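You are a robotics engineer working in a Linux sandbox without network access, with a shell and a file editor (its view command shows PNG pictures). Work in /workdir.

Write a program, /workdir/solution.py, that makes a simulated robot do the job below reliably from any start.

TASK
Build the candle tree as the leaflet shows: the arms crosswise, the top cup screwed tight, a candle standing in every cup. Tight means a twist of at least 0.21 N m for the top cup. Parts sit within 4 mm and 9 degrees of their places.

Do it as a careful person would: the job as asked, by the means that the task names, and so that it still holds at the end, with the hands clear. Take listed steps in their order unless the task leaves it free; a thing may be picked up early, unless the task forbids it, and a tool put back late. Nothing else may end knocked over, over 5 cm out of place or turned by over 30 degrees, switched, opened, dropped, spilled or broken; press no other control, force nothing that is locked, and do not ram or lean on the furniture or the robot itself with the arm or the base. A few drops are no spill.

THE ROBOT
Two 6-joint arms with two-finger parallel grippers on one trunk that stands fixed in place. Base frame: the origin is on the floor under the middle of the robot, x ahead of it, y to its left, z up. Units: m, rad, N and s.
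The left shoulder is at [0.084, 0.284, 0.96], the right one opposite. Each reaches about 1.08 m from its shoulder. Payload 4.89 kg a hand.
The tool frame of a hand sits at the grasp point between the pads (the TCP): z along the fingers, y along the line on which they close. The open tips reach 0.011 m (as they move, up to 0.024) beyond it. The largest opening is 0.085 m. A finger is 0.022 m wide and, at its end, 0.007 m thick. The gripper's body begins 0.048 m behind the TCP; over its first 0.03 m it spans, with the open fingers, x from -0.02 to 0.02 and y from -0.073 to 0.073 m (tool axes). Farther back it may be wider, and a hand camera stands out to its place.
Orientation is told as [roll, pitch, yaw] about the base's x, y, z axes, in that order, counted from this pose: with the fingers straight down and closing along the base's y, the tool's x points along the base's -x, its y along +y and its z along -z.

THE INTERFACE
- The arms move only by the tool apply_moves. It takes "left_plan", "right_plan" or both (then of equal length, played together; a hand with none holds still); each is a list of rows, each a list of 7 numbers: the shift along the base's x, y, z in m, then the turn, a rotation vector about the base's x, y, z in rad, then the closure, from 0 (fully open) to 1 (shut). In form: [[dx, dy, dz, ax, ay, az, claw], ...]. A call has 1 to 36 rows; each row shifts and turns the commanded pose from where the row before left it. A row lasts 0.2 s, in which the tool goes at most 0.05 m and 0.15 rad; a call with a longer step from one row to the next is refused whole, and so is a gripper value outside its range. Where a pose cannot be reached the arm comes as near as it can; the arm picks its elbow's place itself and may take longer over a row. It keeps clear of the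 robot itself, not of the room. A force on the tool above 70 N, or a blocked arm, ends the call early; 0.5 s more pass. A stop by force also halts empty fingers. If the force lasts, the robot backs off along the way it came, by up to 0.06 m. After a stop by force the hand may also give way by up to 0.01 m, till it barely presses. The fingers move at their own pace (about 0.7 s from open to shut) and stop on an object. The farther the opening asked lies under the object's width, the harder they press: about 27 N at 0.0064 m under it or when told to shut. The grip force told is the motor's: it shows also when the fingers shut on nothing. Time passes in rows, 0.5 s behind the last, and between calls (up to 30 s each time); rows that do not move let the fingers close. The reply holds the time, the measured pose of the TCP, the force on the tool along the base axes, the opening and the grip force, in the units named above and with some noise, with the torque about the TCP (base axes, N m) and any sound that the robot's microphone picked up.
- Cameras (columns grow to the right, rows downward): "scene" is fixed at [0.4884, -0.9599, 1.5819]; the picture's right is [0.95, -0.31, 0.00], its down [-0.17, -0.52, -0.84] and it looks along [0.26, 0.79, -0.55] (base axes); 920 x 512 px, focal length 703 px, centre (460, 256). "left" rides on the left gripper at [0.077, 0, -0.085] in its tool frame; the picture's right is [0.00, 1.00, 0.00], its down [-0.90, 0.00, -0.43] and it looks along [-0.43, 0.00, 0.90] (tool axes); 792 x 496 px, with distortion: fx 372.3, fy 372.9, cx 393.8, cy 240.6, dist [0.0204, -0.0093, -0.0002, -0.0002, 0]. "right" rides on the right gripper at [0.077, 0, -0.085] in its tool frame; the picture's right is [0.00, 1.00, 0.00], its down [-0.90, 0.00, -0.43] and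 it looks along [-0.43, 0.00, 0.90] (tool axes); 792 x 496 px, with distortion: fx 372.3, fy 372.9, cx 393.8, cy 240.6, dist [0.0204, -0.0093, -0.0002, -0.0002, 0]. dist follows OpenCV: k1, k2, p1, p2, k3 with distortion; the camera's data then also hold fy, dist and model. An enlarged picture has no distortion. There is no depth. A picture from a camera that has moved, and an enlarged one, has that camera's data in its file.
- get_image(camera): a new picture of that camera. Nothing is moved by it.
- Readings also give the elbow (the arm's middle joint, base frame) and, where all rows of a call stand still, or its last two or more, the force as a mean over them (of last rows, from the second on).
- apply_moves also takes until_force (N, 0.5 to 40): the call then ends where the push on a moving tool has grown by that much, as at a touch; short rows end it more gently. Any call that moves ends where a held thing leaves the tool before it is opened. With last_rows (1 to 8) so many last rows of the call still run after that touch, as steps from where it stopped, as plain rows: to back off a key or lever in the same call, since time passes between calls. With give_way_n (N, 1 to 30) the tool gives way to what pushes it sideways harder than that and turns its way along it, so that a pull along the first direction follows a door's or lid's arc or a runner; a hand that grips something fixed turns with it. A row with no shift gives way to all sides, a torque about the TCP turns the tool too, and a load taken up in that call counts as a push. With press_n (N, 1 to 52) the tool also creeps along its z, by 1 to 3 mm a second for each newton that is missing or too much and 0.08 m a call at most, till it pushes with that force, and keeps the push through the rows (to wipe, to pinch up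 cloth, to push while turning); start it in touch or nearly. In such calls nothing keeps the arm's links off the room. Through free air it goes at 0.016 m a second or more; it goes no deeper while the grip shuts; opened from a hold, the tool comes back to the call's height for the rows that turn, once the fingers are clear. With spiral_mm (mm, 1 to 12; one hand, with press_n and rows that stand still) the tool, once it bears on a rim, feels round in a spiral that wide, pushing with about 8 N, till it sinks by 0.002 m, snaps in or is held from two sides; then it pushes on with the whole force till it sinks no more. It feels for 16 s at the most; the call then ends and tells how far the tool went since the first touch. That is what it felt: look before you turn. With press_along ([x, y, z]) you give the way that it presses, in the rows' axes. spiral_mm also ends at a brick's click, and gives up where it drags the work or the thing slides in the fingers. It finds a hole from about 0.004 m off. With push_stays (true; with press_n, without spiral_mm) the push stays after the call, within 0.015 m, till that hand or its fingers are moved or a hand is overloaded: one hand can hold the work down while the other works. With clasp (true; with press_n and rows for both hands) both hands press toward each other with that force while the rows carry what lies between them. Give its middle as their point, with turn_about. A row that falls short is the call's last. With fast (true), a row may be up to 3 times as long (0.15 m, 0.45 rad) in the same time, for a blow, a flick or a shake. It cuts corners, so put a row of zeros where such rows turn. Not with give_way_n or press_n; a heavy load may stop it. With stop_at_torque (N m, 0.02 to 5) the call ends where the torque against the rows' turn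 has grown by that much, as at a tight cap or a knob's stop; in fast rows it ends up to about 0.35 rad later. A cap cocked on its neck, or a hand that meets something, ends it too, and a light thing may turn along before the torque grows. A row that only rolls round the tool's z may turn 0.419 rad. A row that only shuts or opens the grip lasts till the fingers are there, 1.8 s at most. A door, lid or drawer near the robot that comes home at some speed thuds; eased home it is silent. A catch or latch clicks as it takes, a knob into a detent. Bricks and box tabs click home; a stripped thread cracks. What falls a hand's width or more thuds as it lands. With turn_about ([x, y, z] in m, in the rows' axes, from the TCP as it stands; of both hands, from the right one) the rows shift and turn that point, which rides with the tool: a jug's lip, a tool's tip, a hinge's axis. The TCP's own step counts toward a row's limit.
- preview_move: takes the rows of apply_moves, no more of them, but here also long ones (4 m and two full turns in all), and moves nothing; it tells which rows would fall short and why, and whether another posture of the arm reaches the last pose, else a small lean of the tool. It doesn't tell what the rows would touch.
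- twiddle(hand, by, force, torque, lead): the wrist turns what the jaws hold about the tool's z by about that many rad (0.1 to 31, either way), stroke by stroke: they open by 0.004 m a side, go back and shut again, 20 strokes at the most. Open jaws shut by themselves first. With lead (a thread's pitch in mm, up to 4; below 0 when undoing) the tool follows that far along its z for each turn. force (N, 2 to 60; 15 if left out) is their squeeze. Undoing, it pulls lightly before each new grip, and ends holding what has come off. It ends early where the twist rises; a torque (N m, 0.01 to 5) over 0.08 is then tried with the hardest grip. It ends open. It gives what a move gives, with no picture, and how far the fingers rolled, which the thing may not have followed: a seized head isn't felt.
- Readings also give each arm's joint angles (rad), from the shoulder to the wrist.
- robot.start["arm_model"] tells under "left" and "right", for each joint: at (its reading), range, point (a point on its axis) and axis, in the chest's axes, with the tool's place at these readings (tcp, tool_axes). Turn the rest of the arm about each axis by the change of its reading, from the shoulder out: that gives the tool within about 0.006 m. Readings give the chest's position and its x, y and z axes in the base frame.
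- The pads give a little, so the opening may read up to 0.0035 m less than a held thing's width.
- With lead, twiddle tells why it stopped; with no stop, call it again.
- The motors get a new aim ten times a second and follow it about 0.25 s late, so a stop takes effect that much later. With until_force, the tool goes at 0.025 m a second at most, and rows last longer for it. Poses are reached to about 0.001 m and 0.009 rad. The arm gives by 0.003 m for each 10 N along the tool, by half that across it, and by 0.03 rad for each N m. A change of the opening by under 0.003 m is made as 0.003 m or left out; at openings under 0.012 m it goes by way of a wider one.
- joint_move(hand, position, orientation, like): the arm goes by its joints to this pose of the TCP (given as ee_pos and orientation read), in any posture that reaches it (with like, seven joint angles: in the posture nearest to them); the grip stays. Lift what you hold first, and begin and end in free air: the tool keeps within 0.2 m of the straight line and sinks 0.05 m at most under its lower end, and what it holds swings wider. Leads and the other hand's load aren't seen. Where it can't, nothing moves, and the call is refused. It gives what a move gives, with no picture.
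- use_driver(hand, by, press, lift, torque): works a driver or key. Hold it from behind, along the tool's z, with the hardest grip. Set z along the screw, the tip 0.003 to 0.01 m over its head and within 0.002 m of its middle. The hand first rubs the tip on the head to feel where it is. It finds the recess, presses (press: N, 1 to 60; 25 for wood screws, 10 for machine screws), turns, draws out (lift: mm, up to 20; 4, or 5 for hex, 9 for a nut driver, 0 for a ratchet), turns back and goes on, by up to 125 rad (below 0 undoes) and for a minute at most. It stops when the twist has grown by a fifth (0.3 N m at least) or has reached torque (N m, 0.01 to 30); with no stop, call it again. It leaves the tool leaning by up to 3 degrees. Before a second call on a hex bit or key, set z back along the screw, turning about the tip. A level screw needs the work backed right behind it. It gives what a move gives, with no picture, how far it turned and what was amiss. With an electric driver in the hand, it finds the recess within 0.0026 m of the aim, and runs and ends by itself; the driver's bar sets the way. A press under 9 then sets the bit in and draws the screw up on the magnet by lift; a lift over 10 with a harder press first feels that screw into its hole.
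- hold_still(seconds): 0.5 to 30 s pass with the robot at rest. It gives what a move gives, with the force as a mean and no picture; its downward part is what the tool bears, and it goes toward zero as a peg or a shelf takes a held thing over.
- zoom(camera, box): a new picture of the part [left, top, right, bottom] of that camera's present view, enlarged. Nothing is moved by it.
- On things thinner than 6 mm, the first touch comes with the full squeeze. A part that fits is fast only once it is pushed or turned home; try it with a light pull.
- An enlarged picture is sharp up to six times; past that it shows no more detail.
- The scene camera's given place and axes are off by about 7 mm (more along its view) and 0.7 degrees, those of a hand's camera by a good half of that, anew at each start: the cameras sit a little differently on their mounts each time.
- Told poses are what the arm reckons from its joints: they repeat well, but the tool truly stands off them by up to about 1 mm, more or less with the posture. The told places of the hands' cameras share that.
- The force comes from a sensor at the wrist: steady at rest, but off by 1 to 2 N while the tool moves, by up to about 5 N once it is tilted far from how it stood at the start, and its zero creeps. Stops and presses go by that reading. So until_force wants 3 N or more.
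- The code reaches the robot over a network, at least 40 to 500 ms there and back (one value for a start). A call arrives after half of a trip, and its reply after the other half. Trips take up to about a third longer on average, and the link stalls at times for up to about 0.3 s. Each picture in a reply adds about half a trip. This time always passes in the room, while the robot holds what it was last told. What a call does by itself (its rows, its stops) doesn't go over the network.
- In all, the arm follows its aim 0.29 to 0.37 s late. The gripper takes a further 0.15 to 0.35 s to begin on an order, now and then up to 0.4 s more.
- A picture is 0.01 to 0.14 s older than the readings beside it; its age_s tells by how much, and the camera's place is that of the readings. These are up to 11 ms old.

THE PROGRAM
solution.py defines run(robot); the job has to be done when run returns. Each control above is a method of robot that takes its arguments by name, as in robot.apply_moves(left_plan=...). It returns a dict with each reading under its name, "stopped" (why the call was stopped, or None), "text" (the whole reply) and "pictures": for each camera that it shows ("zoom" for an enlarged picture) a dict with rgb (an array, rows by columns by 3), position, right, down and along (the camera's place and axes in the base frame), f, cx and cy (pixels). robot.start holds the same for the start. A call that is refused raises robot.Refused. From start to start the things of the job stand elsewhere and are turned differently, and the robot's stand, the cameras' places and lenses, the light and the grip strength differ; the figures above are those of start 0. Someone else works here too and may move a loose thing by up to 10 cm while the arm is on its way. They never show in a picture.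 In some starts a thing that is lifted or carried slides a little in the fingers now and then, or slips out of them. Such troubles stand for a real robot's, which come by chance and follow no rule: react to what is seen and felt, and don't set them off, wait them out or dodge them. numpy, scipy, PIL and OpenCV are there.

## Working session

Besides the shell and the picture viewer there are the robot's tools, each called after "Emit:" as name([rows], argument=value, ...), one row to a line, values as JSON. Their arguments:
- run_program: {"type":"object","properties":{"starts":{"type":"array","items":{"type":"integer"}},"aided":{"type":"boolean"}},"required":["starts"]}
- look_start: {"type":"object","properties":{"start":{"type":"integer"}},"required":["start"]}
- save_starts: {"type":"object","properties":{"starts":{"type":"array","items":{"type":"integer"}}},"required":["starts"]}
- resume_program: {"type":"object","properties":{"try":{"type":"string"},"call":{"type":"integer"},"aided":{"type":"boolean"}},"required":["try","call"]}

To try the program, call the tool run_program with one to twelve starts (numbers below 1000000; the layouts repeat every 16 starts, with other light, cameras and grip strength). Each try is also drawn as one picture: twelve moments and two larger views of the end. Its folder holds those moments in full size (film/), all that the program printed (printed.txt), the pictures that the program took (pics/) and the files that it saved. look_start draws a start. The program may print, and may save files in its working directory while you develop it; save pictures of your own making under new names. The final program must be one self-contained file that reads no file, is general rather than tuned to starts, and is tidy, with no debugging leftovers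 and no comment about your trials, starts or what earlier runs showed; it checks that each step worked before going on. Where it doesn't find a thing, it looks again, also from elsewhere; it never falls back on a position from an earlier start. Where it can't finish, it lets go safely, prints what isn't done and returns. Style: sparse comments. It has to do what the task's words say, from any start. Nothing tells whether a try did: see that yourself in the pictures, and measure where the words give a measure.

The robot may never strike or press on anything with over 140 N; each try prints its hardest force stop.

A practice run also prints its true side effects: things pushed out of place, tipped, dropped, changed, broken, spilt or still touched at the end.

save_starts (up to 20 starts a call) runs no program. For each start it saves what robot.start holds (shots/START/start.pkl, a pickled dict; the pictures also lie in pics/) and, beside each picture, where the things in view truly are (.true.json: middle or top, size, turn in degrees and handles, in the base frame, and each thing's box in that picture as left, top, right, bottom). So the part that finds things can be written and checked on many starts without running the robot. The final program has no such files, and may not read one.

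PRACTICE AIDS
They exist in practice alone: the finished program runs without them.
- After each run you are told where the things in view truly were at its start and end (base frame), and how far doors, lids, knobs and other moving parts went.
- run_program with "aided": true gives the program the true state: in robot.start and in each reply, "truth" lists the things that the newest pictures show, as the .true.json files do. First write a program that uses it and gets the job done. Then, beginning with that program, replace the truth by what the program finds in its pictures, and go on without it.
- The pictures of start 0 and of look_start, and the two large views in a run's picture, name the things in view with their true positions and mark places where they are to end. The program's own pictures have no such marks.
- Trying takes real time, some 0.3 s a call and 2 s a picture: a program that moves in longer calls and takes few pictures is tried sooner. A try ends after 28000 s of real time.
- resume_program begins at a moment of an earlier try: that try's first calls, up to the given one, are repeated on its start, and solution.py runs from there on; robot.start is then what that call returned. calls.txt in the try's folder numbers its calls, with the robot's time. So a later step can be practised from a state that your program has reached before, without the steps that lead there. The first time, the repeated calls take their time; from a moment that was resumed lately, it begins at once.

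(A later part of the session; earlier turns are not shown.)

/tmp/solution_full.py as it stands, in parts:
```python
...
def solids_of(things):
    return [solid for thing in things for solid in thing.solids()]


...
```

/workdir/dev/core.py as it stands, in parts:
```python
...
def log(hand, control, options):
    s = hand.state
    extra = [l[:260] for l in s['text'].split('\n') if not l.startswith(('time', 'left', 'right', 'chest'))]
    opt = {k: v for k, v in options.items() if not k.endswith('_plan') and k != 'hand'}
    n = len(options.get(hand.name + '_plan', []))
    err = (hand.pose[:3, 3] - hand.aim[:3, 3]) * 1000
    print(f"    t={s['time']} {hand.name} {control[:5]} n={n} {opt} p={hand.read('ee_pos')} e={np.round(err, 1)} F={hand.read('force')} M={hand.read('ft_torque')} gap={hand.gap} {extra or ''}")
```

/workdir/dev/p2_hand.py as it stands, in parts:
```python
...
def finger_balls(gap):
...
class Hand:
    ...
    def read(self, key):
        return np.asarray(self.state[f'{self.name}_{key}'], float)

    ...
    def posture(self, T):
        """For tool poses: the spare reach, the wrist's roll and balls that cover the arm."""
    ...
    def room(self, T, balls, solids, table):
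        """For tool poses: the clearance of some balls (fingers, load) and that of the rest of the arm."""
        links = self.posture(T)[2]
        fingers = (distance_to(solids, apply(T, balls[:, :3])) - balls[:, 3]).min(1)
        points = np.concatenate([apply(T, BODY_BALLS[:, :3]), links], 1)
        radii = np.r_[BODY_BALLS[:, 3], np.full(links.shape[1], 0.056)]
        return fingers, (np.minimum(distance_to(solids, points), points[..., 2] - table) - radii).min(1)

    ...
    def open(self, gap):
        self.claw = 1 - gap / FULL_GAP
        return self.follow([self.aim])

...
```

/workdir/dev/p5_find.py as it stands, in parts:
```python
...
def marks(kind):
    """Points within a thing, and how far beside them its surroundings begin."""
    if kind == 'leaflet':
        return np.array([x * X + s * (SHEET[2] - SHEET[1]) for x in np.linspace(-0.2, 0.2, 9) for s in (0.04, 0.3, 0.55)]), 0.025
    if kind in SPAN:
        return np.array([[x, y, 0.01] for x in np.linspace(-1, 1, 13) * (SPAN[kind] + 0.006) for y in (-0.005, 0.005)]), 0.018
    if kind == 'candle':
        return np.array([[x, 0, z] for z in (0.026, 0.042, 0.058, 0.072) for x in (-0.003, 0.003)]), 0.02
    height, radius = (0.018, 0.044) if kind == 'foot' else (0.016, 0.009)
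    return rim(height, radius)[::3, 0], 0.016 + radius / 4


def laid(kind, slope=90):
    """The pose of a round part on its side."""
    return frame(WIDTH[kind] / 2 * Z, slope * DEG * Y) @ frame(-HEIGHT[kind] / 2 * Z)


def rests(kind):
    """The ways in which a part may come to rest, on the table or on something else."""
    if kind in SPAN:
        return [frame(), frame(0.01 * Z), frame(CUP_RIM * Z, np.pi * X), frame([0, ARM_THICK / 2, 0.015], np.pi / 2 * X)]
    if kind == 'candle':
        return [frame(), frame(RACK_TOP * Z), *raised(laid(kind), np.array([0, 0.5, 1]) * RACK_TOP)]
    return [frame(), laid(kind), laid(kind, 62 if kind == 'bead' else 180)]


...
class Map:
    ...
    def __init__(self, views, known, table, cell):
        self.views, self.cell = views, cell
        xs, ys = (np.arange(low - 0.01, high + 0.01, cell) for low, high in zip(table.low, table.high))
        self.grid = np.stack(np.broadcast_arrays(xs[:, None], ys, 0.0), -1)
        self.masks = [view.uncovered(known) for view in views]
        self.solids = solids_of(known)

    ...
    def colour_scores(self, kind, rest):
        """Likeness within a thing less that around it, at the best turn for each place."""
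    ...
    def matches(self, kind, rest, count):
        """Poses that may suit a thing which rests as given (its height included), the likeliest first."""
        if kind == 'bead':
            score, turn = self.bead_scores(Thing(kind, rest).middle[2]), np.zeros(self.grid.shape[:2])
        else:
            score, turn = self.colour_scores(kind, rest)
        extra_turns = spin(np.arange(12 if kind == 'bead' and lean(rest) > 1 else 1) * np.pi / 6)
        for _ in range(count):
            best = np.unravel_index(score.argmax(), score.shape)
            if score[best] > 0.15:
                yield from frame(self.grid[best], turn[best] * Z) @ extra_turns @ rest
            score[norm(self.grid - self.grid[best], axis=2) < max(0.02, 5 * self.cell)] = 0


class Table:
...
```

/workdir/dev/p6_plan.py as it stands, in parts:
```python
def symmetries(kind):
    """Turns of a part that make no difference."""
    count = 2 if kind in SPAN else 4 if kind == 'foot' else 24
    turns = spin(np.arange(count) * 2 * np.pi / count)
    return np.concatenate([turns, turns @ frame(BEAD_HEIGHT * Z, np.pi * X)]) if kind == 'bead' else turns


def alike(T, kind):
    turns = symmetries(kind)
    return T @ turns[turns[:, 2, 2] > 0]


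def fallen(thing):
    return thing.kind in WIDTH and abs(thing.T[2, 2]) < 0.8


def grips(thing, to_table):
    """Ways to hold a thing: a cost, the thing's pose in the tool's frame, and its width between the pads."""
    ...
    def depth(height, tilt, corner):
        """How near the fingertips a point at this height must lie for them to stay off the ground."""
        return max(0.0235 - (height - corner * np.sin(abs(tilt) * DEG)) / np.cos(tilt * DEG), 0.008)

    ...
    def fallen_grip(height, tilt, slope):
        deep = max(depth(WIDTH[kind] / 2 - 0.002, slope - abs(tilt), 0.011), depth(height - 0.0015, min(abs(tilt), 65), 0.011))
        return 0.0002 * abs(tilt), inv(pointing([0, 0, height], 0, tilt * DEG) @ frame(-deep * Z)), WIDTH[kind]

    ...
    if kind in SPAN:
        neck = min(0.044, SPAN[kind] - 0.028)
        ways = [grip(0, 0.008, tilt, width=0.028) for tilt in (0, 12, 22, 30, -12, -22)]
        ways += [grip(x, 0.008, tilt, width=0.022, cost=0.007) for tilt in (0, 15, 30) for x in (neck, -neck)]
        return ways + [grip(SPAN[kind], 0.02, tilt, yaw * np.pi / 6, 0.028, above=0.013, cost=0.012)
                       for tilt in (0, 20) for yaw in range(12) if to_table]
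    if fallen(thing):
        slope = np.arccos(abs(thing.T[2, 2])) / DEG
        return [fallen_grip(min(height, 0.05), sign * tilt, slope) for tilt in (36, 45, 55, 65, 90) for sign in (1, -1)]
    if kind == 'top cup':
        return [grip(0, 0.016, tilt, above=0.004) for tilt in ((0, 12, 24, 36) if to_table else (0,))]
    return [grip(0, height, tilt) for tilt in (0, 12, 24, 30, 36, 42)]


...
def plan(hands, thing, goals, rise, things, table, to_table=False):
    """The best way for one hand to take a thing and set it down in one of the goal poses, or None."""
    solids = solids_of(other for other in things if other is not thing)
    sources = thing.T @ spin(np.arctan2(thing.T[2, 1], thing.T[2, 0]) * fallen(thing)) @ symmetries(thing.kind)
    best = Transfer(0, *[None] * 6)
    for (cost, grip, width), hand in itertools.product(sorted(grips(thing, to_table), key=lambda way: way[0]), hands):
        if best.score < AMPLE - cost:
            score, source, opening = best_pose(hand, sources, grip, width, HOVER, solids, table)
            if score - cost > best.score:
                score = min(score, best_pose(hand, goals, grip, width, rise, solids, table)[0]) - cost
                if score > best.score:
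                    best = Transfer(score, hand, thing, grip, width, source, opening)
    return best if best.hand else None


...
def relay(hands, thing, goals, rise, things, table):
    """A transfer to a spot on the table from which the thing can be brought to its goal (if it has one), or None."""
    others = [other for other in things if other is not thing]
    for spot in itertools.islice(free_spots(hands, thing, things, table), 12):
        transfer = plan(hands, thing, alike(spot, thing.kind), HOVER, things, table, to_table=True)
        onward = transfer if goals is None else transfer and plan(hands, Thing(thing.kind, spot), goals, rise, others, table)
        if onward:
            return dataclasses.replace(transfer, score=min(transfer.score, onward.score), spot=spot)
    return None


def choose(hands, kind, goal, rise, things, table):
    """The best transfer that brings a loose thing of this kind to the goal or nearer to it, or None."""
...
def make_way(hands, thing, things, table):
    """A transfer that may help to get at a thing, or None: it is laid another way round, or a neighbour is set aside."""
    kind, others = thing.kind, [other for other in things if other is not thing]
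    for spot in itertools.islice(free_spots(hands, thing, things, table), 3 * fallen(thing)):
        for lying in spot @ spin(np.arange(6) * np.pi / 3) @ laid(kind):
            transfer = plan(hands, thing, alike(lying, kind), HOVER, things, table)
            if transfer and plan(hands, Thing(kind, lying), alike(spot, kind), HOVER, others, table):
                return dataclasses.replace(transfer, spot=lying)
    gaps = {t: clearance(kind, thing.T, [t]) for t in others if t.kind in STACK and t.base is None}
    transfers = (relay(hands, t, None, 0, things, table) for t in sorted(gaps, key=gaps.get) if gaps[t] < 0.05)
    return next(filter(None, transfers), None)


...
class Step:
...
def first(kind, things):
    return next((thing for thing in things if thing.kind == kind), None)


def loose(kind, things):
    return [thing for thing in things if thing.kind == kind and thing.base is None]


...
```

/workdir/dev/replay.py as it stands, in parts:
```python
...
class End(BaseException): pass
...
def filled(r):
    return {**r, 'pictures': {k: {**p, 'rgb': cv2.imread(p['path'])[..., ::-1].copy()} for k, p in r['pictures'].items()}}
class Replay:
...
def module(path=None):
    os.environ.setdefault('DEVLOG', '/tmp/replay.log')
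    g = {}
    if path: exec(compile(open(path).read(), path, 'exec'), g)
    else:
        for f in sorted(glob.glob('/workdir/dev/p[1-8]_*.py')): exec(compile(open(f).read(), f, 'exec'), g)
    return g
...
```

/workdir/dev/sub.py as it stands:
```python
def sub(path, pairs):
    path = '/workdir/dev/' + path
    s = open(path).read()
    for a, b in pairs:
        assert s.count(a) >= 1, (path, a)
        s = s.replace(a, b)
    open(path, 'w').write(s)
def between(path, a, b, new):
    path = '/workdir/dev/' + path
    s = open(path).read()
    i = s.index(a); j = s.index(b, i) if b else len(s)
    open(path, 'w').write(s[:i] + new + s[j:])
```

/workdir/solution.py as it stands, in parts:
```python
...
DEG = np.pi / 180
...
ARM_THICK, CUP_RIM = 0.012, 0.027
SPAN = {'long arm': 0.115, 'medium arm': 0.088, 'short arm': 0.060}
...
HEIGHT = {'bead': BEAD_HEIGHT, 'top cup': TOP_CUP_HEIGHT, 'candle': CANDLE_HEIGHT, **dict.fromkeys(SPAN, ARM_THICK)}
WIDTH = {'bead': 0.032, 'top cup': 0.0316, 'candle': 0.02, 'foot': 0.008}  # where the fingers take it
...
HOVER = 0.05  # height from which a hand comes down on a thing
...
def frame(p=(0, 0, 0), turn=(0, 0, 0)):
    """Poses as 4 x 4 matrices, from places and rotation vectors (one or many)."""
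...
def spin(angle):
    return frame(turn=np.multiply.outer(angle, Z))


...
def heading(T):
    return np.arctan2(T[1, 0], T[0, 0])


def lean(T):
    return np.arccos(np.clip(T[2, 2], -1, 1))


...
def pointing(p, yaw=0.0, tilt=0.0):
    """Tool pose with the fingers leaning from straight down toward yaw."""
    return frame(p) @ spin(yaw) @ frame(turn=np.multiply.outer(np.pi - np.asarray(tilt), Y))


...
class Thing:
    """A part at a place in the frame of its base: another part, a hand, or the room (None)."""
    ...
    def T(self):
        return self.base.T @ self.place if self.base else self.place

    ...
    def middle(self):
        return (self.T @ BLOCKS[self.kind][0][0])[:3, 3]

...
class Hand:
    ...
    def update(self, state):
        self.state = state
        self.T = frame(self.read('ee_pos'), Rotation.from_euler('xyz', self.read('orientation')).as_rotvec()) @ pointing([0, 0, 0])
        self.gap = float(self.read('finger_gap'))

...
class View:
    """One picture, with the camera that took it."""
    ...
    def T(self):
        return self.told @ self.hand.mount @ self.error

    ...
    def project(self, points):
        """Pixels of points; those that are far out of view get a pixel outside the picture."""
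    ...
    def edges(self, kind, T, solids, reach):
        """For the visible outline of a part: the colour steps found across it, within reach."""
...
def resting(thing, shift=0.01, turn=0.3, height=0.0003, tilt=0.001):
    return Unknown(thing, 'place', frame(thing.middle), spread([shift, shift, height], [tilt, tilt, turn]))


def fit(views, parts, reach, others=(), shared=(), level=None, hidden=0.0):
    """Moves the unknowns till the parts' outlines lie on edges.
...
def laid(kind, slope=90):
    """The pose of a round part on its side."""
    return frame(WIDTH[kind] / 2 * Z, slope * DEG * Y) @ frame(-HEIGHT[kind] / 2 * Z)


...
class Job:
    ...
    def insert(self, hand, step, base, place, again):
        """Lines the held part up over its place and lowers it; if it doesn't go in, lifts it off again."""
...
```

View /workdir/runs/025_start57/film.png

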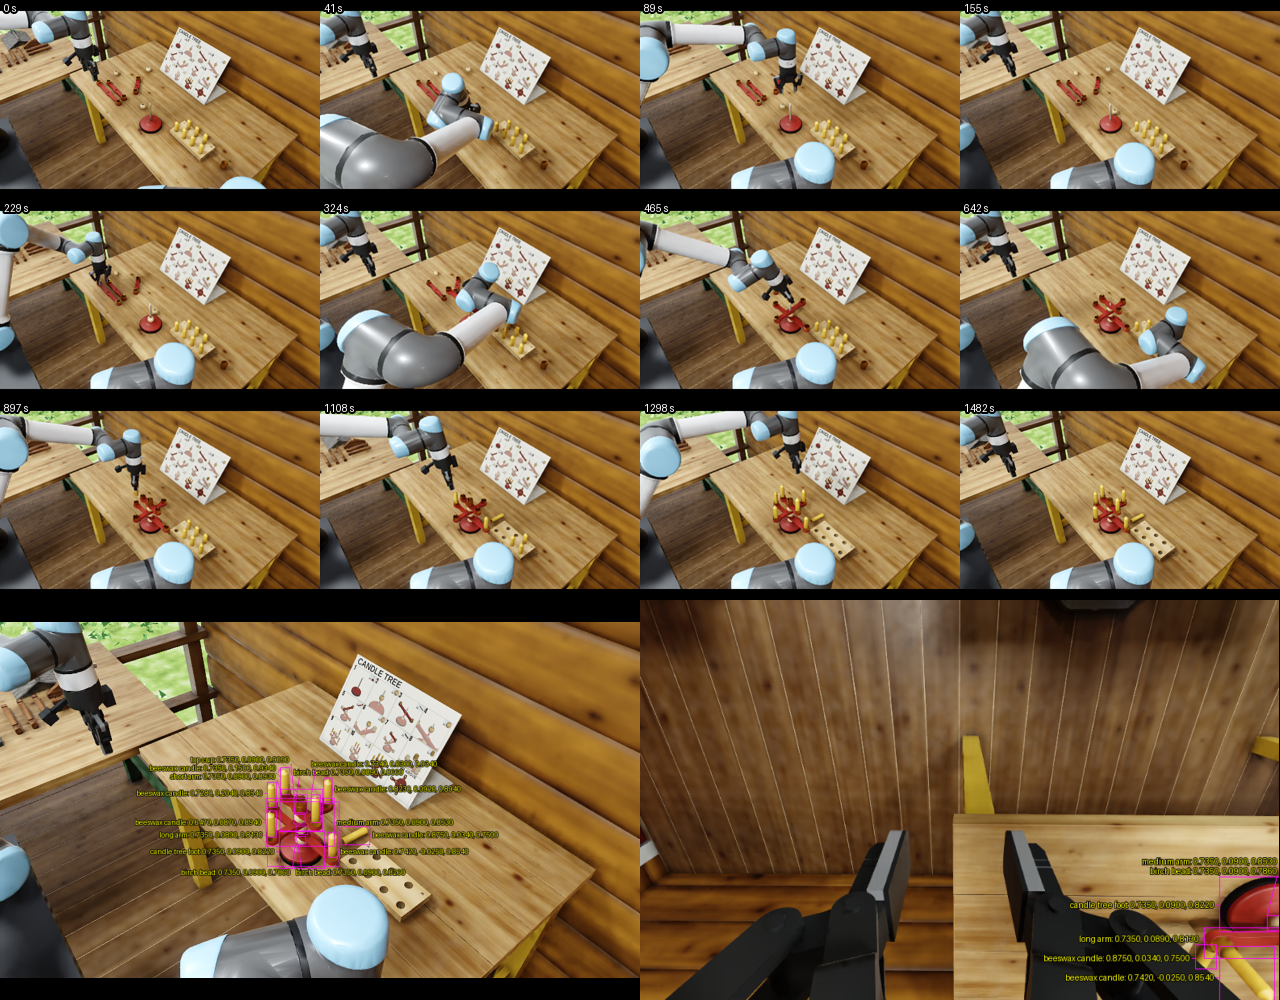

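```bash
cd /workdir; for d in runs/0*; do [ -f $d/log.txt ] || continue; python3 - $d <<'E'
import sys,re
d=sys.argv[1]; L=open(d+'/log.txt').read().split('\n')
n=sum(l.startswith('take') for l in L)
for i,l in enumerate(L):
    if 'left the tool' in l and not any('INJECT' in x for x in L[max(0,i-2):i+1]):
        tk=[x for x in L[:i] if x.startswith('take')]
        nxt=[x for x in L[i:] if x.startswith('find') and 'true' in x][:2]
        print(d, 'lift', len(tk),'of',n, tk[-1][:70] if tk else '', '|', re.search(r'n=\d+',l).group(0), re.search(r'p=\[[^\]]*\]',l).group(0), re.search(r'row \d+',l).group(0) if 'row' in l else '', '|', [re.search(r'true \d+',x).group(0) for x in nxt])
E
done; ls runs | wc -l
```

```text
runs/014_start18 lift 8 of 19 take short arm left 0.049 tilt 0 0.048 [0.89  0.533 0.739]  | n=25 p=[0.888 0.286 0.931] row 12 | []
runs/014_start26 lift 6 of 7 take short arm right 0.03 tilt 30 0.041999999999999996 [0.888 0.212 0. | n=5 p=[0.848 0.206 0.8  ] row 5 | []
runs/014_start28 lift 5 of 17 take medium arm left 0.046 tilt 12 0.048 [0.71  0.376 0.739]  | n=18 p=[0.755 0.312 0.867] row 7 | []
runs/019_start32 lift 5 of 13 take bead left 0.045 tilt 24 0.052000000000000005 0.032 [1.031 0.48  0 | n=25 p=[0.897 0.264 0.877] row 11 | []
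runs/022_start32 lift 2 of 17 take long arm left 0.042 tilt 30 0.048 0.028 [0.744 0.398 0.74 ]  | n=5 p=[0.745 0.39  0.802] row 5 | []
runs/022_start50 lift 5 of 17 take medium arm left 0.046 tilt 12 0.048 0.028 [0.717 0.143 0.74 ]  | n=5 p=[0.716 0.14  0.801] row 5 | []
runs/022_start51 lift 6 of 16 take short arm left 0.049 tilt 0 0.048 0.028 [0.812 0.326 0.74 ]  | n=28 p=[0.799 0.221 0.89 ] row 7 | []
runs/023_start54 lift 4 of 6 take bead left 0.042 tilt 30 0.052000000000000005 0.032 [0.672 0.127 0 | n=5 p=[0.667 0.129 0.801] row 5 | []
runs/025_start56 lift 11 of 11 take top cup left 0.05 tilt 0 0.05160000000000001 0.0316 [ 0.649 -0.03 | n=31 p=[0.791 0.023 0.949] row 30 | ['true 87', 'true 87']
80
```

```bash
cd /workdir; grep -n "zoom" runs/025_start56/log.txt | tail -12; ls runs/025_start56/pics | grep zoom | grep png | tr '\n' ' '; grep -n "#32[0-9]\|#31[5-9]" runs/025_start56/log.txt | cut -c1-200
```

```text
29:      #19 zoom right wall 28 cpu 3
36:      #24 zoom right wall 36 cpu 4
41:      #28 zoom left wall 43 cpu 4
48:      #33 zoom left wall 51 cpu 4
171:      #102 zoom left wall 198 cpu 26
175:      #105 zoom left wall 203 cpu 26
343:      #201 zoom left wall 411 cpu 37
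347:      #204 zoom left wall 416 cpu 37
466:      #271 zoom right wall 508 cpu 43
470:      #274 zoom right wall 511 cpu 43
521:      #306 zoom left wall 558 cpu 46
525:      #309 zoom left wall 562 cpu 46
024_zoom.png 031_zoom.png 037_zoom.png 044_zoom.png 130_zoom.png 133_zoom.png 240_zoom.png 243_zoom.png 315_zoom.png 318_zoom.png 352_zoom.png 355_zoom.png 534:      #315 t=771.3 r apply n=15  p=[0.739 0.003 1.046] F=[ 0.6  0.5 -0.8] M=[-0.09  0.1   0.02] gap=0.048 
535:      #316 get_image right wall 571 cpu 46
538:      #317 t=777.0 r apply n=19  p=[ 0.419 -0.419  1.049] F=[ 1.   1.1 -0.3] M=[-0.15  0.17  0.  ] gap=0.048 
539:      #318 t=782.3 l apply n=22  p=[0.759 0.361 1.044] F=[-0.2 -0.8  0.7] M=[ 0.08 -0.04 -0.03] gap=0.0403 
540:      #319 get_image left wall 578 cpu 47
542:      #320 t=785.2 l apply n=8  p=[0.894 0.356 1.037] F=[0.4 0.2 0.5] M=[-0.06  0.07  0.  ] gap=0.0403 
543:      #321 get_image left wall 580 cpu 47
545:      #322 t=789.0 l apply n=12  p=[0.861 0.047 1.036] F=[0.2 0.5 0.4] M=[-0.1   0.03 -0.01] gap=0.0403 
546:      #323 get_image left wall 582 cpu 47
548:      #324 t=792.0 l apply n=8  p=[0.712 0.022 1.046] F=[ 0.6 -1.1  0.4] M=[ 0.14  0.08 -0.02] gap=0.0403 
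549:      #325 get_image left wall 584 cpu 47
551:      #326 t=797.8 l apply n=22  p=[0.42  0.419 1.049] F=[ 0.3 -0.4  0.7] M=[ 0.03  0.04 -0.01] gap=0.0403 
552:      #327 t=802.3 r apply n=18  p=[ 0.759 -0.478  1.045] F=[ 0.4  0.5 -0.7] M=[-0.09  0.06  0.03] gap=0.048 
553:      #328 get_image right wall 589 cpu 47
555:      #329 t=805.3 r apply n=8  p=[ 0.898 -0.457  1.037] F=[0.5 0.5 0.1] M=[-0.11  0.1   0.02] gap=0.048 
```

```bash
cd /workdir; python3 -c "
import cv2, numpy as np
ims=[cv2.imread(f'runs/025_start56/pics/{n}_zoom.png') for n in (352,355,315,318)]
print([i.shape for i in ims])
ims=[cv2.resize(i,(792,496)) for i in ims]
cv2.imwrite('/tmp/v.png',np.vstack([np.hstack(ims[:2]),np.hstack(ims[2:])]))"; cat /tmp/t14.py
```

```text
[(498, 792, 3), (498, 792, 3), (498, 792, 3), (498, 792, 3)]
import sys; sys.path.insert(0,'/workdir/dev')
from replay import *
g = module(); globals().update({k: v for k, v in g.items() if not k.startswith('__')})
TRUE = {60: ([0.716, 0.082], 58), 48: ([1.105, 0.496], 90), 53: ([0.825, 0.313], 58), 56: ([0.883, 0.403], 90), 57: ([0.901, 0.244], 90), 58: ([0.822, -0.152], 67)}
class H: pass
def unpack(d):
    v = View.__new__(View); v.__dict__.update(d); v.hand = H(); v.hand.mount, v.hand.wood = d['mount'], d['wood']; return v
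def axis(t):
    z = t.T[:3, 2] * np.sign(t.T[2, 2]); return round(np.arctan2(z[1], z[0]) / DEG), round(np.arccos(z[2]) / DEG)
for s in TRUE:
    print('==', s, TRUE[s][1])
    for what, views, things, table, truth in pickle.load(open(f'/tmp/bead{s}.pkl', 'rb')):
        views = [unpack(v) for v in views]
        p = np.r_[TRUE[s][0], table['height']]
        known = [Thing(k, T) for k, T in things if norm(T[:2, 3] - p[:2]) > 0.03 or k != 'bead']
        res = []
        t0 = time.process_time()
        for a, n in ((0, 1), (62, 12), (90, 6)):
            for yaw in np.arange(n) * 30:
                t = Thing('bead', frame(p + [0.001, -0.001, 0.0163 if a else 0.014], yaw * DEG * Z) @ frame(turn=a * DEG * Y) @ frame(-0.014 * Z))
                q, = fit(views, [resting(t, turn=0.5, tilt=0.2 if a else 0.001)], 0.004, known)
                res.append((round(q, 2), axis(t)))
        res.sort(reverse=True)
        print(what, res[:4], 'next', next((r for r in res if abs((r[1][0] - res[0][1][0] + 90) % 180 - 90) > 15 or abs(r[1][1] - res[0][1][1]) > 15), None), round(time.process_time() - t0, 1))
```

View /tmp/v.png

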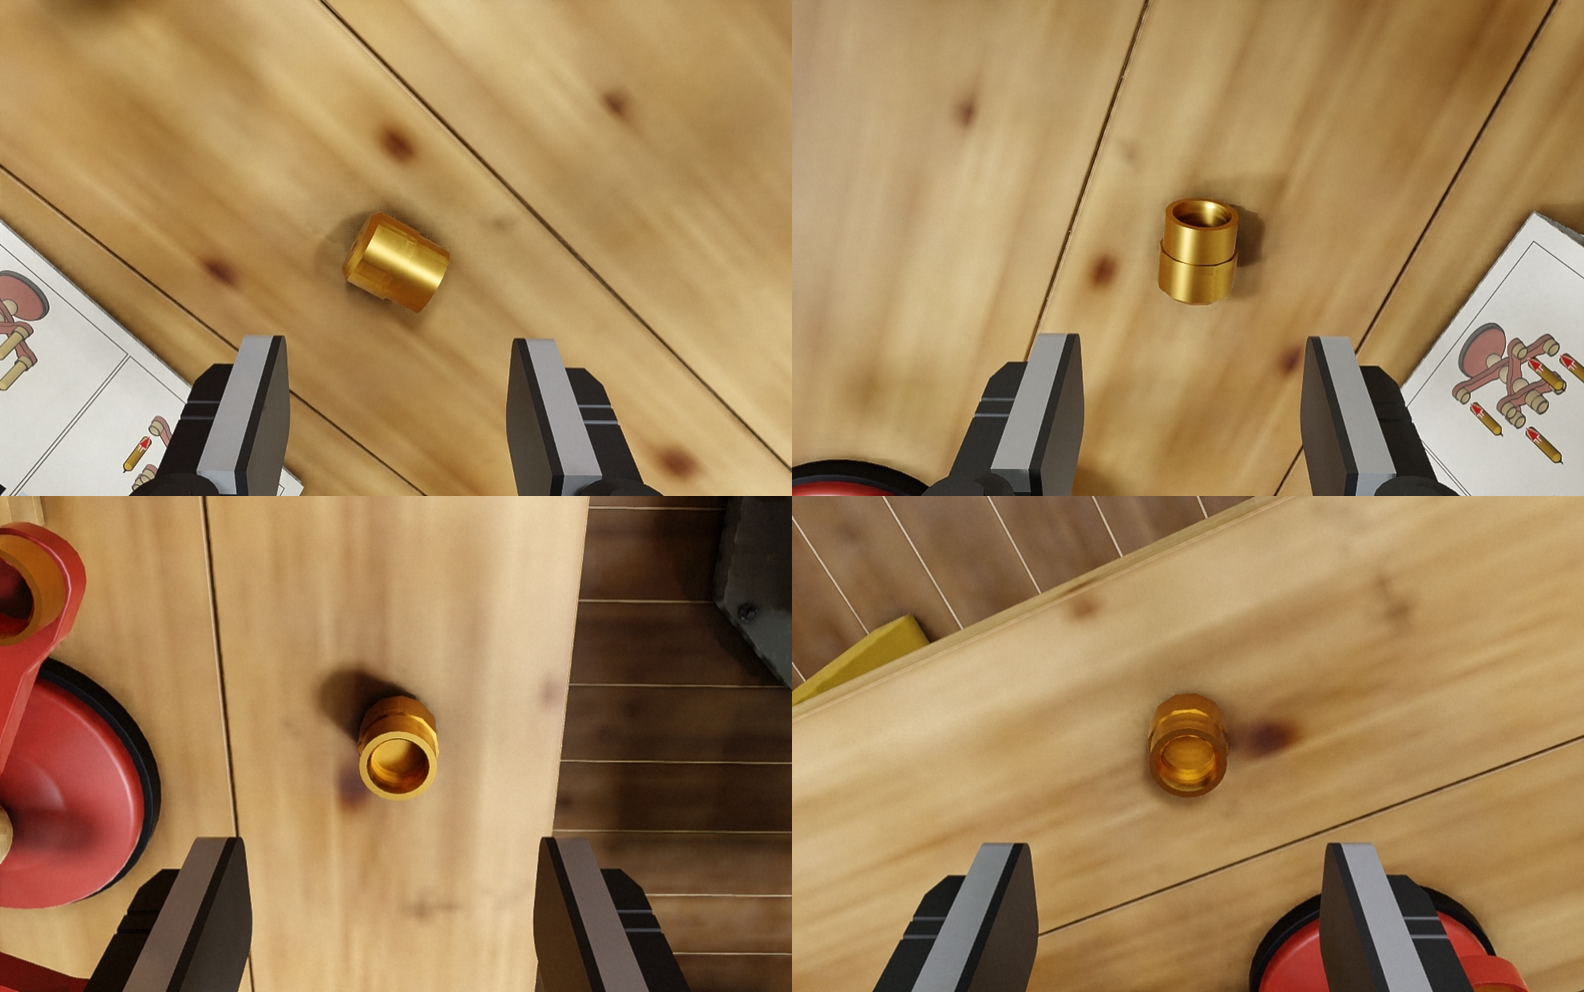

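```bash
cd /workdir; cat > /tmp/t15.py <<'E'
import sys; sys.path.insert(0,'/workdir/dev')
from replay import *
run, stop = sys.argv[1], int(sys.argv[2])
g = module(f'{run}/solution.py')
keep = []
sift0 = g['sift']
def sift(guesses, views, known, table, *a):
    def pack(v): return {**{k: x for k, x in v.__dict__.items() if k != 'hand'}, 'mount': v.hand.mount, 'wood': v.hand.wood}
    if guesses and guesses[0].kind == sys.argv[3]: keep.append(([(t.kind, t.T) for t in guesses], [pack(v) for v in views], [(t.kind, t.T) for t in known], dict(table.__dict__), g['LAST'].get('truth')))
    return sift0(guesses, views, known, table, *a)
g['sift'] = sift
try: g['run'](Replay(run, stop))
except End as e: print('end', e)
pickle.dump(keep[-2:], open(sys.argv[4], 'wb'))
E
python3 /tmp/t15.py runs/025_start56 311 'top cup' /tmp/cup56.pkl
cat > /tmp/t16.py <<'E'
import sys; sys.path.insert(0,'/workdir/dev')
from replay import *
g = module(); globals().update({k: v for k, v in g.items() if not k.startswith('__')})
class H: pass
def unpack(d):
    v = View.__new__(View); v.__dict__.update(d); v.hand = H(); v.hand.mount, v.hand.wood = d['mount'], d['wood']; return v
ims = []
for guesses, views, things, table, truth in pickle.load(open('/tmp/cup56.pkl', 'rb')):
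    views = [unpack(v) for v in views]
    known = [Thing(k, T) for k, T in things]
    print([(Thing(k, T).middle.round(3), round(heading(T @ frame(turn=-np.pi/2*Y)) / DEG), round(lean(T) / DEG)) for k, T in guesses if norm(Thing(k, T).middle[:2] - [0.914, 0.228]) < 0.03])
    res = []
    for yaw in np.arange(12) * 30:
        t = Thing('top cup', frame([0.912, 0.226, table['height']], yaw * DEG * Z) @ laid('top cup'))
        q, = fit(views, [resting(t, turn=0.5, tilt=0.2, height=0.01)], 0.004, known)
        res.append((round(q, 2), yaw, round(np.arctan2(t.T[1, 2], t.T[0, 2]) / DEG), round(lean(t.T) / DEG), t.middle.round(4).tolist(), t))
    res.sort(key=lambda r: -r[0]); print([r[:-1] for r in res[:5]])
    t = res[0][-1]
for v in views:
    c = v.project(t.middle).astype(int); im = cv2.resize(v.rgb[..., ::-1], None, fx=4, fy=4, interpolation=cv2.INTER_CUBIC)
    pts, _, pixel, off, st = v.edges(t.kind, t.T, [], 0.0006)
    w = (st * np.exp(-0.5 * off ** 2 / np.hypot(0.6 * pixel, 0.0002)[:, None] ** 2)).sum(1)
    for p, q in zip(v.project(pts), w / (w + 0.15)): cv2.circle(im, ((p + .5) * 4).astype(int).tolist(), 3, (0, 255, 0) if q > 0.5 else (255, 0, 0), -1)
    ims.append(im[c[1] * 4 - 320:c[1] * 4 + 320, c[0] * 4 - 320:c[0] * 4 + 320])
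cv2.imwrite('/tmp/v.png', np.hstack(ims))
E
python3 /tmp/t16.py
```

```text
Trouble: the long arm slipped out of the right hand
Trouble: the bead slipped out of the left hand
Trouble: the top cup slipped out of the left hand
Trouble: the top cup slipped out of the left hand
end (312, 'get_image')
[(array([0.905, 0.222, 0.755]), 15, 90)]
[(0.7, 90, 105, 89, [0.9149, 0.2275, 0.7554]), (0.7, 120, 106, 89, [0.9149, 0.2275, 0.7555]), (0.64, 300, -75, 87, [0.9137, 0.2287, 0.7548]), (0.63, 270, -76, 87, [0.9138, 0.2287, 0.7545]), (0.46, 60, 65, 99, [0.9128, 0.2275, 0.7542])]
[(array([0.911, 0.226, 0.752]), 14, 83)]
[(0.73, 90, 107, 87, [0.9148, 0.2278, 0.7556]), (0.73, 120, 106, 87, [0.9147, 0.2278, 0.7557]), (0.57, 270, -79, 88, [0.9145, 0.2286, 0.7543]), (0.54, 300, -68, 87, [0.9145, 0.2286, 0.7548]), (0.42, 210, -160, 95, [0.9136, 0.2281, 0.7606])]
```

View /tmp/v.png

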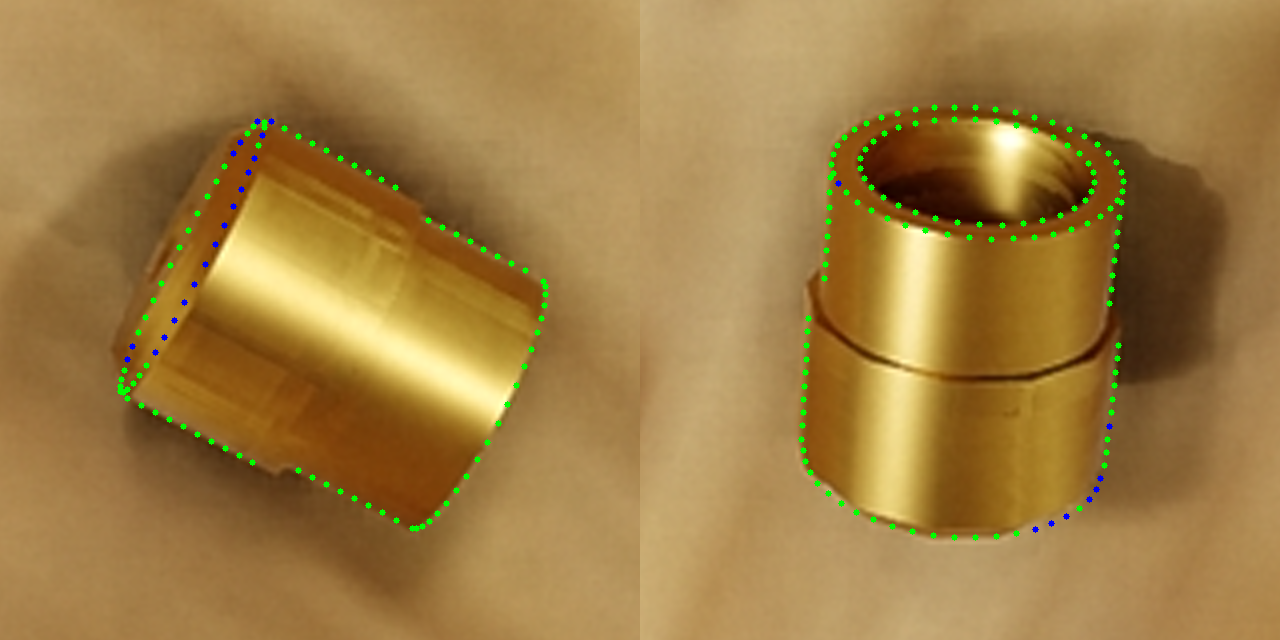

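```bash
cd /workdir; cat > /tmp/e.py <<'E'
exec(open('dev/sub.py').read())
sub('dev/p5_find.py', [
('''    """The pose of a round part on its side."""
    return frame(WIDTH[kind] / 2 * Z, slope * DEG * Y) @ frame(-HEIGHT[kind] / 2 * Z)
''', '''    """The pose of a part on its side."""
    if kind in SPAN:
        return frame([0, ARM_THICK / 2, 0.015], slope * DEG * X)
    return frame(WIDTH[kind] / 2 * Z, slope * DEG * Y) @ frame(-HEIGHT[kind] / 2 * Z)
'''),
("frame(CUP_RIM * Z, np.pi * X), frame([0, ARM_THICK / 2, 0.015], np.pi / 2 * X)]", "frame(CUP_RIM * Z, np.pi * X), laid(kind)]"),
('''            score, turn = self.colour_scores(kind, rest)
        extra_turns = spin(np.arange(12 if kind == 'bead' and lean(rest) > 1 else 1) * np.pi / 6)
''', '''            score, turn = self.colour_scores(kind, frame(self.height * Z) if kind == 'top cup' else rest)
        ways = 1 if abs(rest[2, 2]) > 0.9 else 12 if kind in ('bead', 'top cup') else 2
        extra_turns = spin(np.arange(ways) * 2 * np.pi / ways)
'''),
("        self.views, self.cell = views, cell\n", "        self.views, self.height, self.cell = views, table.height, cell\n"),
])
sub('dev/p6_plan.py', [
("    return thing.kind in WIDTH and abs(thing.T[2, 2]) < 0.8\n", "    return (abs(thing.T[2, 2]) if thing.kind == 'bead' else thing.T[2, 2]) < 0.8\n"),
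('''        deep = max(depth(WIDTH[kind] / 2 - 0.002, slope - abs(tilt), 0.011), depth(height - 0.0015, min(abs(tilt), 65), 0.011))
''', '''        off_axis = min(abs(tilt), 180 - abs(tilt))
        deep = max(depth(WIDTH[kind] / 2 - 0.002, slope - off_axis, 0.011), depth(height - 0.0015, min(off_axis, 65), 0.011))
'''),
('''    if kind in SPAN:
        neck =''', '''    if kind in SPAN and fallen(thing):
        return [(0, inv(pointing([SPAN[kind], 0, CUP_RIM], yaw * DEG, tilt * DEG) @ frame(-0.0165 * Z)), 0.028)
                for tilt in (45, -45, 36, -36, 54, -54) for yaw in (90, -90) if to_table]
    if kind in SPAN:
        neck ='''),
('''        return [fallen_grip(min(height, 0.05), sign * tilt, slope) for tilt in (36, 45, 55, 65, 90) for sign in (1, -1)]
''', '''        tilts = (36, 45, 55, 65, 90) if slope > 30 else (125, 135, 144)
        return [fallen_grip(min(height, 0.05), sign * tilt, slope) for tilt in tilts for sign in (1, -1)]
'''),
('''    sources = thing.T @ spin(np.arctan2(thing.T[2, 1], thing.T[2, 0]) * fallen(thing)) @ symmetries(thing.kind)
''', '''    level = np.arctan2(thing.T[2, 1], thing.T[2, 0]) if thing.kind in WIDTH and fallen(thing) else 0
    sources = thing.T @ spin(level) @ symmetries(thing.kind)
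'''),
('''            transfer = plan(hands, thing, alike(lying, kind), HOVER, things, table)
            if transfer and plan(hands, Thing(kind, lying), alike(spot, kind), HOVER, others, table):
''', '''            transfer = plan(hands, thing, alike(lying, kind), HOVER, things, table, to_table=True)
            if transfer and plan(hands, Thing(kind, lying), uprights, HOVER, others, table, to_table=True):
'''),
('''        for lying in spot @ spin(np.arange(6) * np.pi / 3) @ laid(kind):
''', '''        uprights = alike(spot, kind)
        for lying in spot @ spin(np.arange(6) * np.pi / 3 if kind in WIDTH else [0, np.pi]) @ laid(kind):
'''),
])
E
python3 /tmp/e.py
cat > /tmp/t17.py <<'E'
import sys; sys.path.insert(0,'/workdir/dev')
from replay import *
run = sys.argv[1]
g = module(f'{run}/solution.py')
T0 = g['Trouble']
def do(self, step, do0=g['Job'].do):
    try: return do0(self, step)
    except T0 as e:
        if 'can be brought' in str(e):
            pickle.dump(([(t.kind, t.T, None if t.base is None else self.things.index(t.base)) for t in self.things], dict(self.table.__dict__), step.__dict__, R.all[0]), open(sys.argv[2], 'wb')); raise End('dumped')
        raise
g['Job'].do = do
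R = Replay(run)
try: g['run'](R)
except End as e: print('end', e)
E
python3 /tmp/t17.py runs/025_start57 /tmp/s57.pkl & python3 /tmp/t17.py runs/025_start60 /tmp/s60.pkl; wait
```

```text
Trouble: the bead slipped out of the left hand
Trouble: the medium arm slipped out of the left hand
end dumped
Trouble: the bead slipped out of the left hand
Trouble: the long arm slipped out of the left hand
Trouble: the top cup is not where it was
Trouble: the top cup slipped out of the right hand
Trouble: the candle slipped out of the right hand
Trouble: the candle slipped out of the right hand
end dumpedTraceback (most recent call last):
  File "/tmp/e.py", line 2, in <module>
    sub('dev/p5_find.py', [
    ~~~^^^^^^^^^^^^^^^^^^^^
    ('''    """The pose of a round part on its side."""
    ^^^^^^^^^^^^^^^^^^^^^^^^^^^^^^^^^^^^^^^^^^^^^^^^^^^
    ...<13 lines>...
    ("        self.views, self.cell = views, cell\n", "        self.views, self.height, self.cell = views, table.height, cell\n"),
    ^^^^^^^^^^^^^^^^^^^^^^^^^^^^^^^^^^^^^^^^^^^^^^^^^^^^^^^^^^^^^^^^^^^^^^^^^^^^^^^^^^^^^^^^^^^^^^^^^^^^^^^^^^^^^^^^^^^^^^^^^^^^^^
    ])
    ^^
  File "<string>", line 3, in sub
FileNotFoundError: [Errno 2] No such file or directory: '/workdir/dev/dev/p5_find.py'
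```

```bash
cd /workdir; sed -i "s#'dev/p#'p#" /tmp/e.py; python3 /tmp/e.py
cat > /tmp/t18.py <<'E'
import sys; sys.path.insert(0,'/workdir/dev')
from replay import *
g = module(); globals().update({k: v for k, v in g.items() if not k.startswith('__')})
def load(path):
    raw, tb, st, start = pickle.load(open(path, 'rb'))
    things = [Thing(k, T) for k, T, b in raw]
    for t, (k, T, b) in zip(things, raw):
        if b is not None: t.base = things[b]; t.place = inv(raw[b][1]) @ T
    table = Table(); table.__dict__.update(tb)
    class R: pass
    R.start = filled(start)
    return things, table, Step(**st), [Hand(R, 'left'), Hand(R, 'right')]
def show(tr):
    return tr and (tr.thing.kind, tr.hand.name, round(tr.score, 3), round(180 - lean(tr.grip) / DEG), None if tr.spot is None else (tr.spot[:3, 3].round(3), round(lean(tr.spot) / DEG)))
if __name__ == '__main__':
  for path in sys.argv[1:]:
    things, table, step, hands = load(path)
    goal = first(step.on, things).T @ step.place
    for t in loose(step.kind, things):
        print(t.kind, t.middle, t.T[:3, 2], t.T[:3, 0])
        t0 = time.process_time()
        print('choose', show(choose(hands, step.kind, goal, step.rise, things, table)), time.process_time() - t0)
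        print('make_way', show(make_way(hands, t, things, table)), time.process_time() - t0)
        solids = solids_of(o for o in things if o is not t)
        level = np.arctan2(t.T[2, 1], t.T[2, 0]) if t.kind in WIDTH and fallen(t) else 0
        sources = t.T @ spin(level) @ symmetries(t.kind)
        for (cost, grip, width), hand in itertools.product(grips(t, True), hands):
            P = sources @ inv(grip)
            ok = (np.abs(P[:, 2, 1]) < 0.25) & (P[:, 2, 2] < -0.3)
            if ok.any():
                P = P[ok]; sp = hand.posture(P)[0]; f, b = hand.room(P, finger_balls(width + 0.013), solids, table.height)
                print('  ', hand.name, round(180 - lean(grip) / DEG), P[0, :3, 2].round(2), 'spare', sp.round(3), 'fingers', f.round(3), 'body', b.round(3))
E
python3 /tmp/t18.py /tmp/s57.pkl /tmp/s60.pkl
```

```text
candle [0.872 0.035 0.749] [ 0.997 -0.073  0.011] [ 0.011 -0.001 -1.   ]
choose None 0.362002558
make_way None 0.8421082019999999
   left 36 [-0.8   0.06 -0.6 ] spare [-0.231] fingers [0.009] body [-0.023]
   right 36 [-0.8   0.06 -0.6 ] spare [-0.243] fingers [0.009] body [-0.023]
   left 36 [-0.8   0.06 -0.6 ] spare [-1.] fingers [0.009] body [-0.023]
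   right 36 [-0.8   0.06 -0.6 ] spare [-1.] fingers [0.009] body [-0.023]
   left 45 [-0.7   0.05 -0.71] spare [-0.192] fingers [0.008] body [0.021]
   right 45 [-0.7   0.05 -0.71] spare [-0.206] fingers [0.008] body [0.021]
   left 45 [-0.7   0.05 -0.71] spare [-1.] fingers [0.008] body [0.019]
   right 45 [-0.7   0.05 -0.71] spare [-0.206] fingers [0.008] body [0.019]
   left 55 [-0.56  0.04 -0.83] spare [-0.147] fingers [0.008] body [0.033]
   right 55 [-0.56  0.04 -0.83] spare [-0.164] fingers [0.008] body [0.044]
   left 55 [-0.56  0.04 -0.83] spare [-1.] fingers [0.008] body [0.033]
   right 55 [-0.56  0.04 -0.83] spare [-0.164] fingers [0.008] body [0.041]
   left 65 [-0.41  0.03 -0.91] spare [-0.1] fingers [0.008] body [0.029]
   right 65 [-0.41  0.03 -0.91] spare [-0.12] fingers [0.008] body [0.035]
   left 65 [-0.41  0.03 -0.91] spare [-1.] fingers [0.008] body [0.029]
   right 65 [-0.41  0.03 -0.91] spare [-0.12] fingers [0.008] body [0.044]
   left 90 [ 0.01 -0.   -1.  ] spare [0.015] fingers [0.009] body [-0.005]
   right 90 [ 0.01 -0.   -1.  ] spare [-0.016] fingers [0.009] body [-0.003]
   left 90 [ 0.01 -0.   -1.  ] spare [-1.] fingers [0.009] body [-0.005]
   right 90 [ 0.01 -0.   -1.  ] spare [-0.016] fingers [0.009] body [-0.003]
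medium arm [0.71  0.342 0.753] [ 0.019 -1.    -0.   ] [ 1.     0.019 -0.001]
choose ('medium arm', 'left', 0.046, 36, (array([0.64 , 0.19 , 0.739]), 0)) 0.3044835320000001
make_way ('medium arm', 'left', 0.049, 54, (array([0.634, 0.19 , 0.754]), 90)) 0.6421720610000001
   left 45 [-0.01  0.71 -0.71] spare [0.222] fingers [0.085] body [0.044]
   right 45 [-0.01  0.71 -0.71] spare [0.114] fingers [0.085] body [0.044]
   left 45 [-0.01  0.71 -0.71] spare [0.129] fingers [-0.001] body [-0.012]
   right 45 [-0.01  0.71 -0.71] spare [-0.019] fingers [-0.001] body [-0.012]
   left 45 [-0.01  0.71 -0.71] spare [0.129] fingers [-0.001] body [-0.012]
   right 45 [-0.01  0.71 -0.71] spare [-0.019] fingers [-0.001] body [-0.012]
   left 45 [-0.01  0.71 -0.71] spare [0.222] fingers [0.085] body [0.017]
   right 45 [-0.01  0.71 -0.71] spare [0.114] fingers [0.085] body [0.017]
   left 36 [-0.02  0.81 -0.59] spare [0.24] fingers [0.085] body [0.028]
   right 36 [-0.02  0.81 -0.59] spare [0.12] fingers [0.085] body [0.028]
   left 36 [-0.02  0.81 -0.59] spare [0.116] fingers [-0.002] body [-0.017]
   right 36 [-0.02  0.81 -0.59] spare [-0.013] fingers [-0.002] body [-0.017]
   left 36 [-0.02  0.81 -0.59] spare [0.116] fingers [-0.002] body [-0.017]
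   right 36 [-0.02  0.81 -0.59] spare [-0.013] fingers [-0.002] body [-0.017]
   left 36 [-0.02  0.81 -0.59] spare [0.24] fingers [0.085] body [-0.004]
   right 36 [-0.02  0.81 -0.59] spare [0.12] fingers [0.085] body [-0.004]
   left 54 [-0.01  0.59 -0.81] spare [0.206] fingers [0.085] body [0.044]
   right 54 [-0.01  0.59 -0.81] spare [0.1] fingers [0.085] body [0.044]
   left 54 [-0.01  0.59 -0.81] spare [0.141] fingers [0.004] body [0.011]
   right 54 [-0.01  0.59 -0.81] spare [-0.032] fingers [0.004] body [0.011]
   left 54 [-0.01  0.59 -0.81] spare [0.141] fingers [0.004] body [0.011]
   right 54 [-0.01  0.59 -0.81] spare [-0.032] fingers [0.004] body [0.011]
   left 54 [-0.01  0.59 -0.81] spare [0.206] fingers [0.085] body [0.038]
   right 54 [-0.01  0.59 -0.81] spare [0.1] fingers [0.085] body [0.038]
```

```bash
cd /workdir; cat > /tmp/e.py <<'E'
exec(open('dev/sub.py').read())
sub('p6_plan.py', [
('''        tilts = (36, 45, 55, 65, 90) if slope > 30 else (125, 135, 144)
        return [fallen_grip(min(height, 0.05), sign * tilt, slope) for tilt in tilts for sign in (1, -1)]
''', '''        tilts = (36, 45, 55, 65, 90, 105, 120, 135) if slope > 30 else (125, 135)
        return [fallen_grip(min(height, 0.05), sign * tilt, slope) for tilt in tilts for sign in (1, -1)]
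''')])
E
python3 /tmp/e.py; python3 /tmp/t18.py /tmp/s57.pkl | tail -18; python3 /tmp/t18.py /tmp/s57.pkl | head -3
```

```text
   left 65 [-0.41  0.03 -0.91] spare [-1.] fingers [0.008] body [0.029]
   right 65 [-0.41  0.03 -0.91] spare [-0.12] fingers [0.008] body [0.044]
   left 90 [ 0.01 -0.   -1.  ] spare [0.015] fingers [0.009] body [-0.005]
   right 90 [ 0.01 -0.   -1.  ] spare [-0.016] fingers [0.009] body [-0.003]
   left 90 [ 0.01 -0.   -1.  ] spare [-1.] fingers [0.009] body [-0.005]
   right 90 [ 0.01 -0.   -1.  ] spare [-0.016] fingers [0.009] body [-0.003]
   left 105 [ 0.27 -0.02 -0.96] spare [0.076] fingers [0.009] body [-0.051]
   right 105 [ 0.27 -0.02 -0.96] spare [0.038] fingers [0.009] body [-0.035]
   left 105 [ 0.27 -0.02 -0.96] spare [-1.] fingers [0.009] body [-0.051]
   right 105 [ 0.27 -0.02 -0.96] spare [0.038] fingers [0.009] body [-0.035]
   left 120 [ 0.51 -0.04 -0.86] spare [0.125] fingers [-0.006] body [-0.058]
   right 120 [ 0.51 -0.04 -0.86] spare [0.081] fingers [-0.006] body [-0.058]
   left 120 [ 0.51 -0.04 -0.86] spare [-1.] fingers [-0.006] body [-0.058]
   right 120 [ 0.51 -0.04 -0.86] spare [0.081] fingers [-0.006] body [-0.058]
   left 135 [ 0.71 -0.05 -0.7 ] spare [0.155] fingers [0.002] body [-0.048]
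   right 135 [ 0.71 -0.05 -0.7 ] spare [0.106] fingers [0.002] body [-0.046]
   left 135 [ 0.71 -0.05 -0.7 ] spare [-1.] fingers [0.002] body [-0.048]
   right 135 [ 0.71 -0.05 -0.7 ] spare [0.106] fingers [0.002] body [-0.046]
candle [0.872 0.035 0.749] [ 0.997 -0.073  0.011] [ 0.011 -0.001 -1.   ]
choose None 1.446095989
make_way None 3.470898834
```

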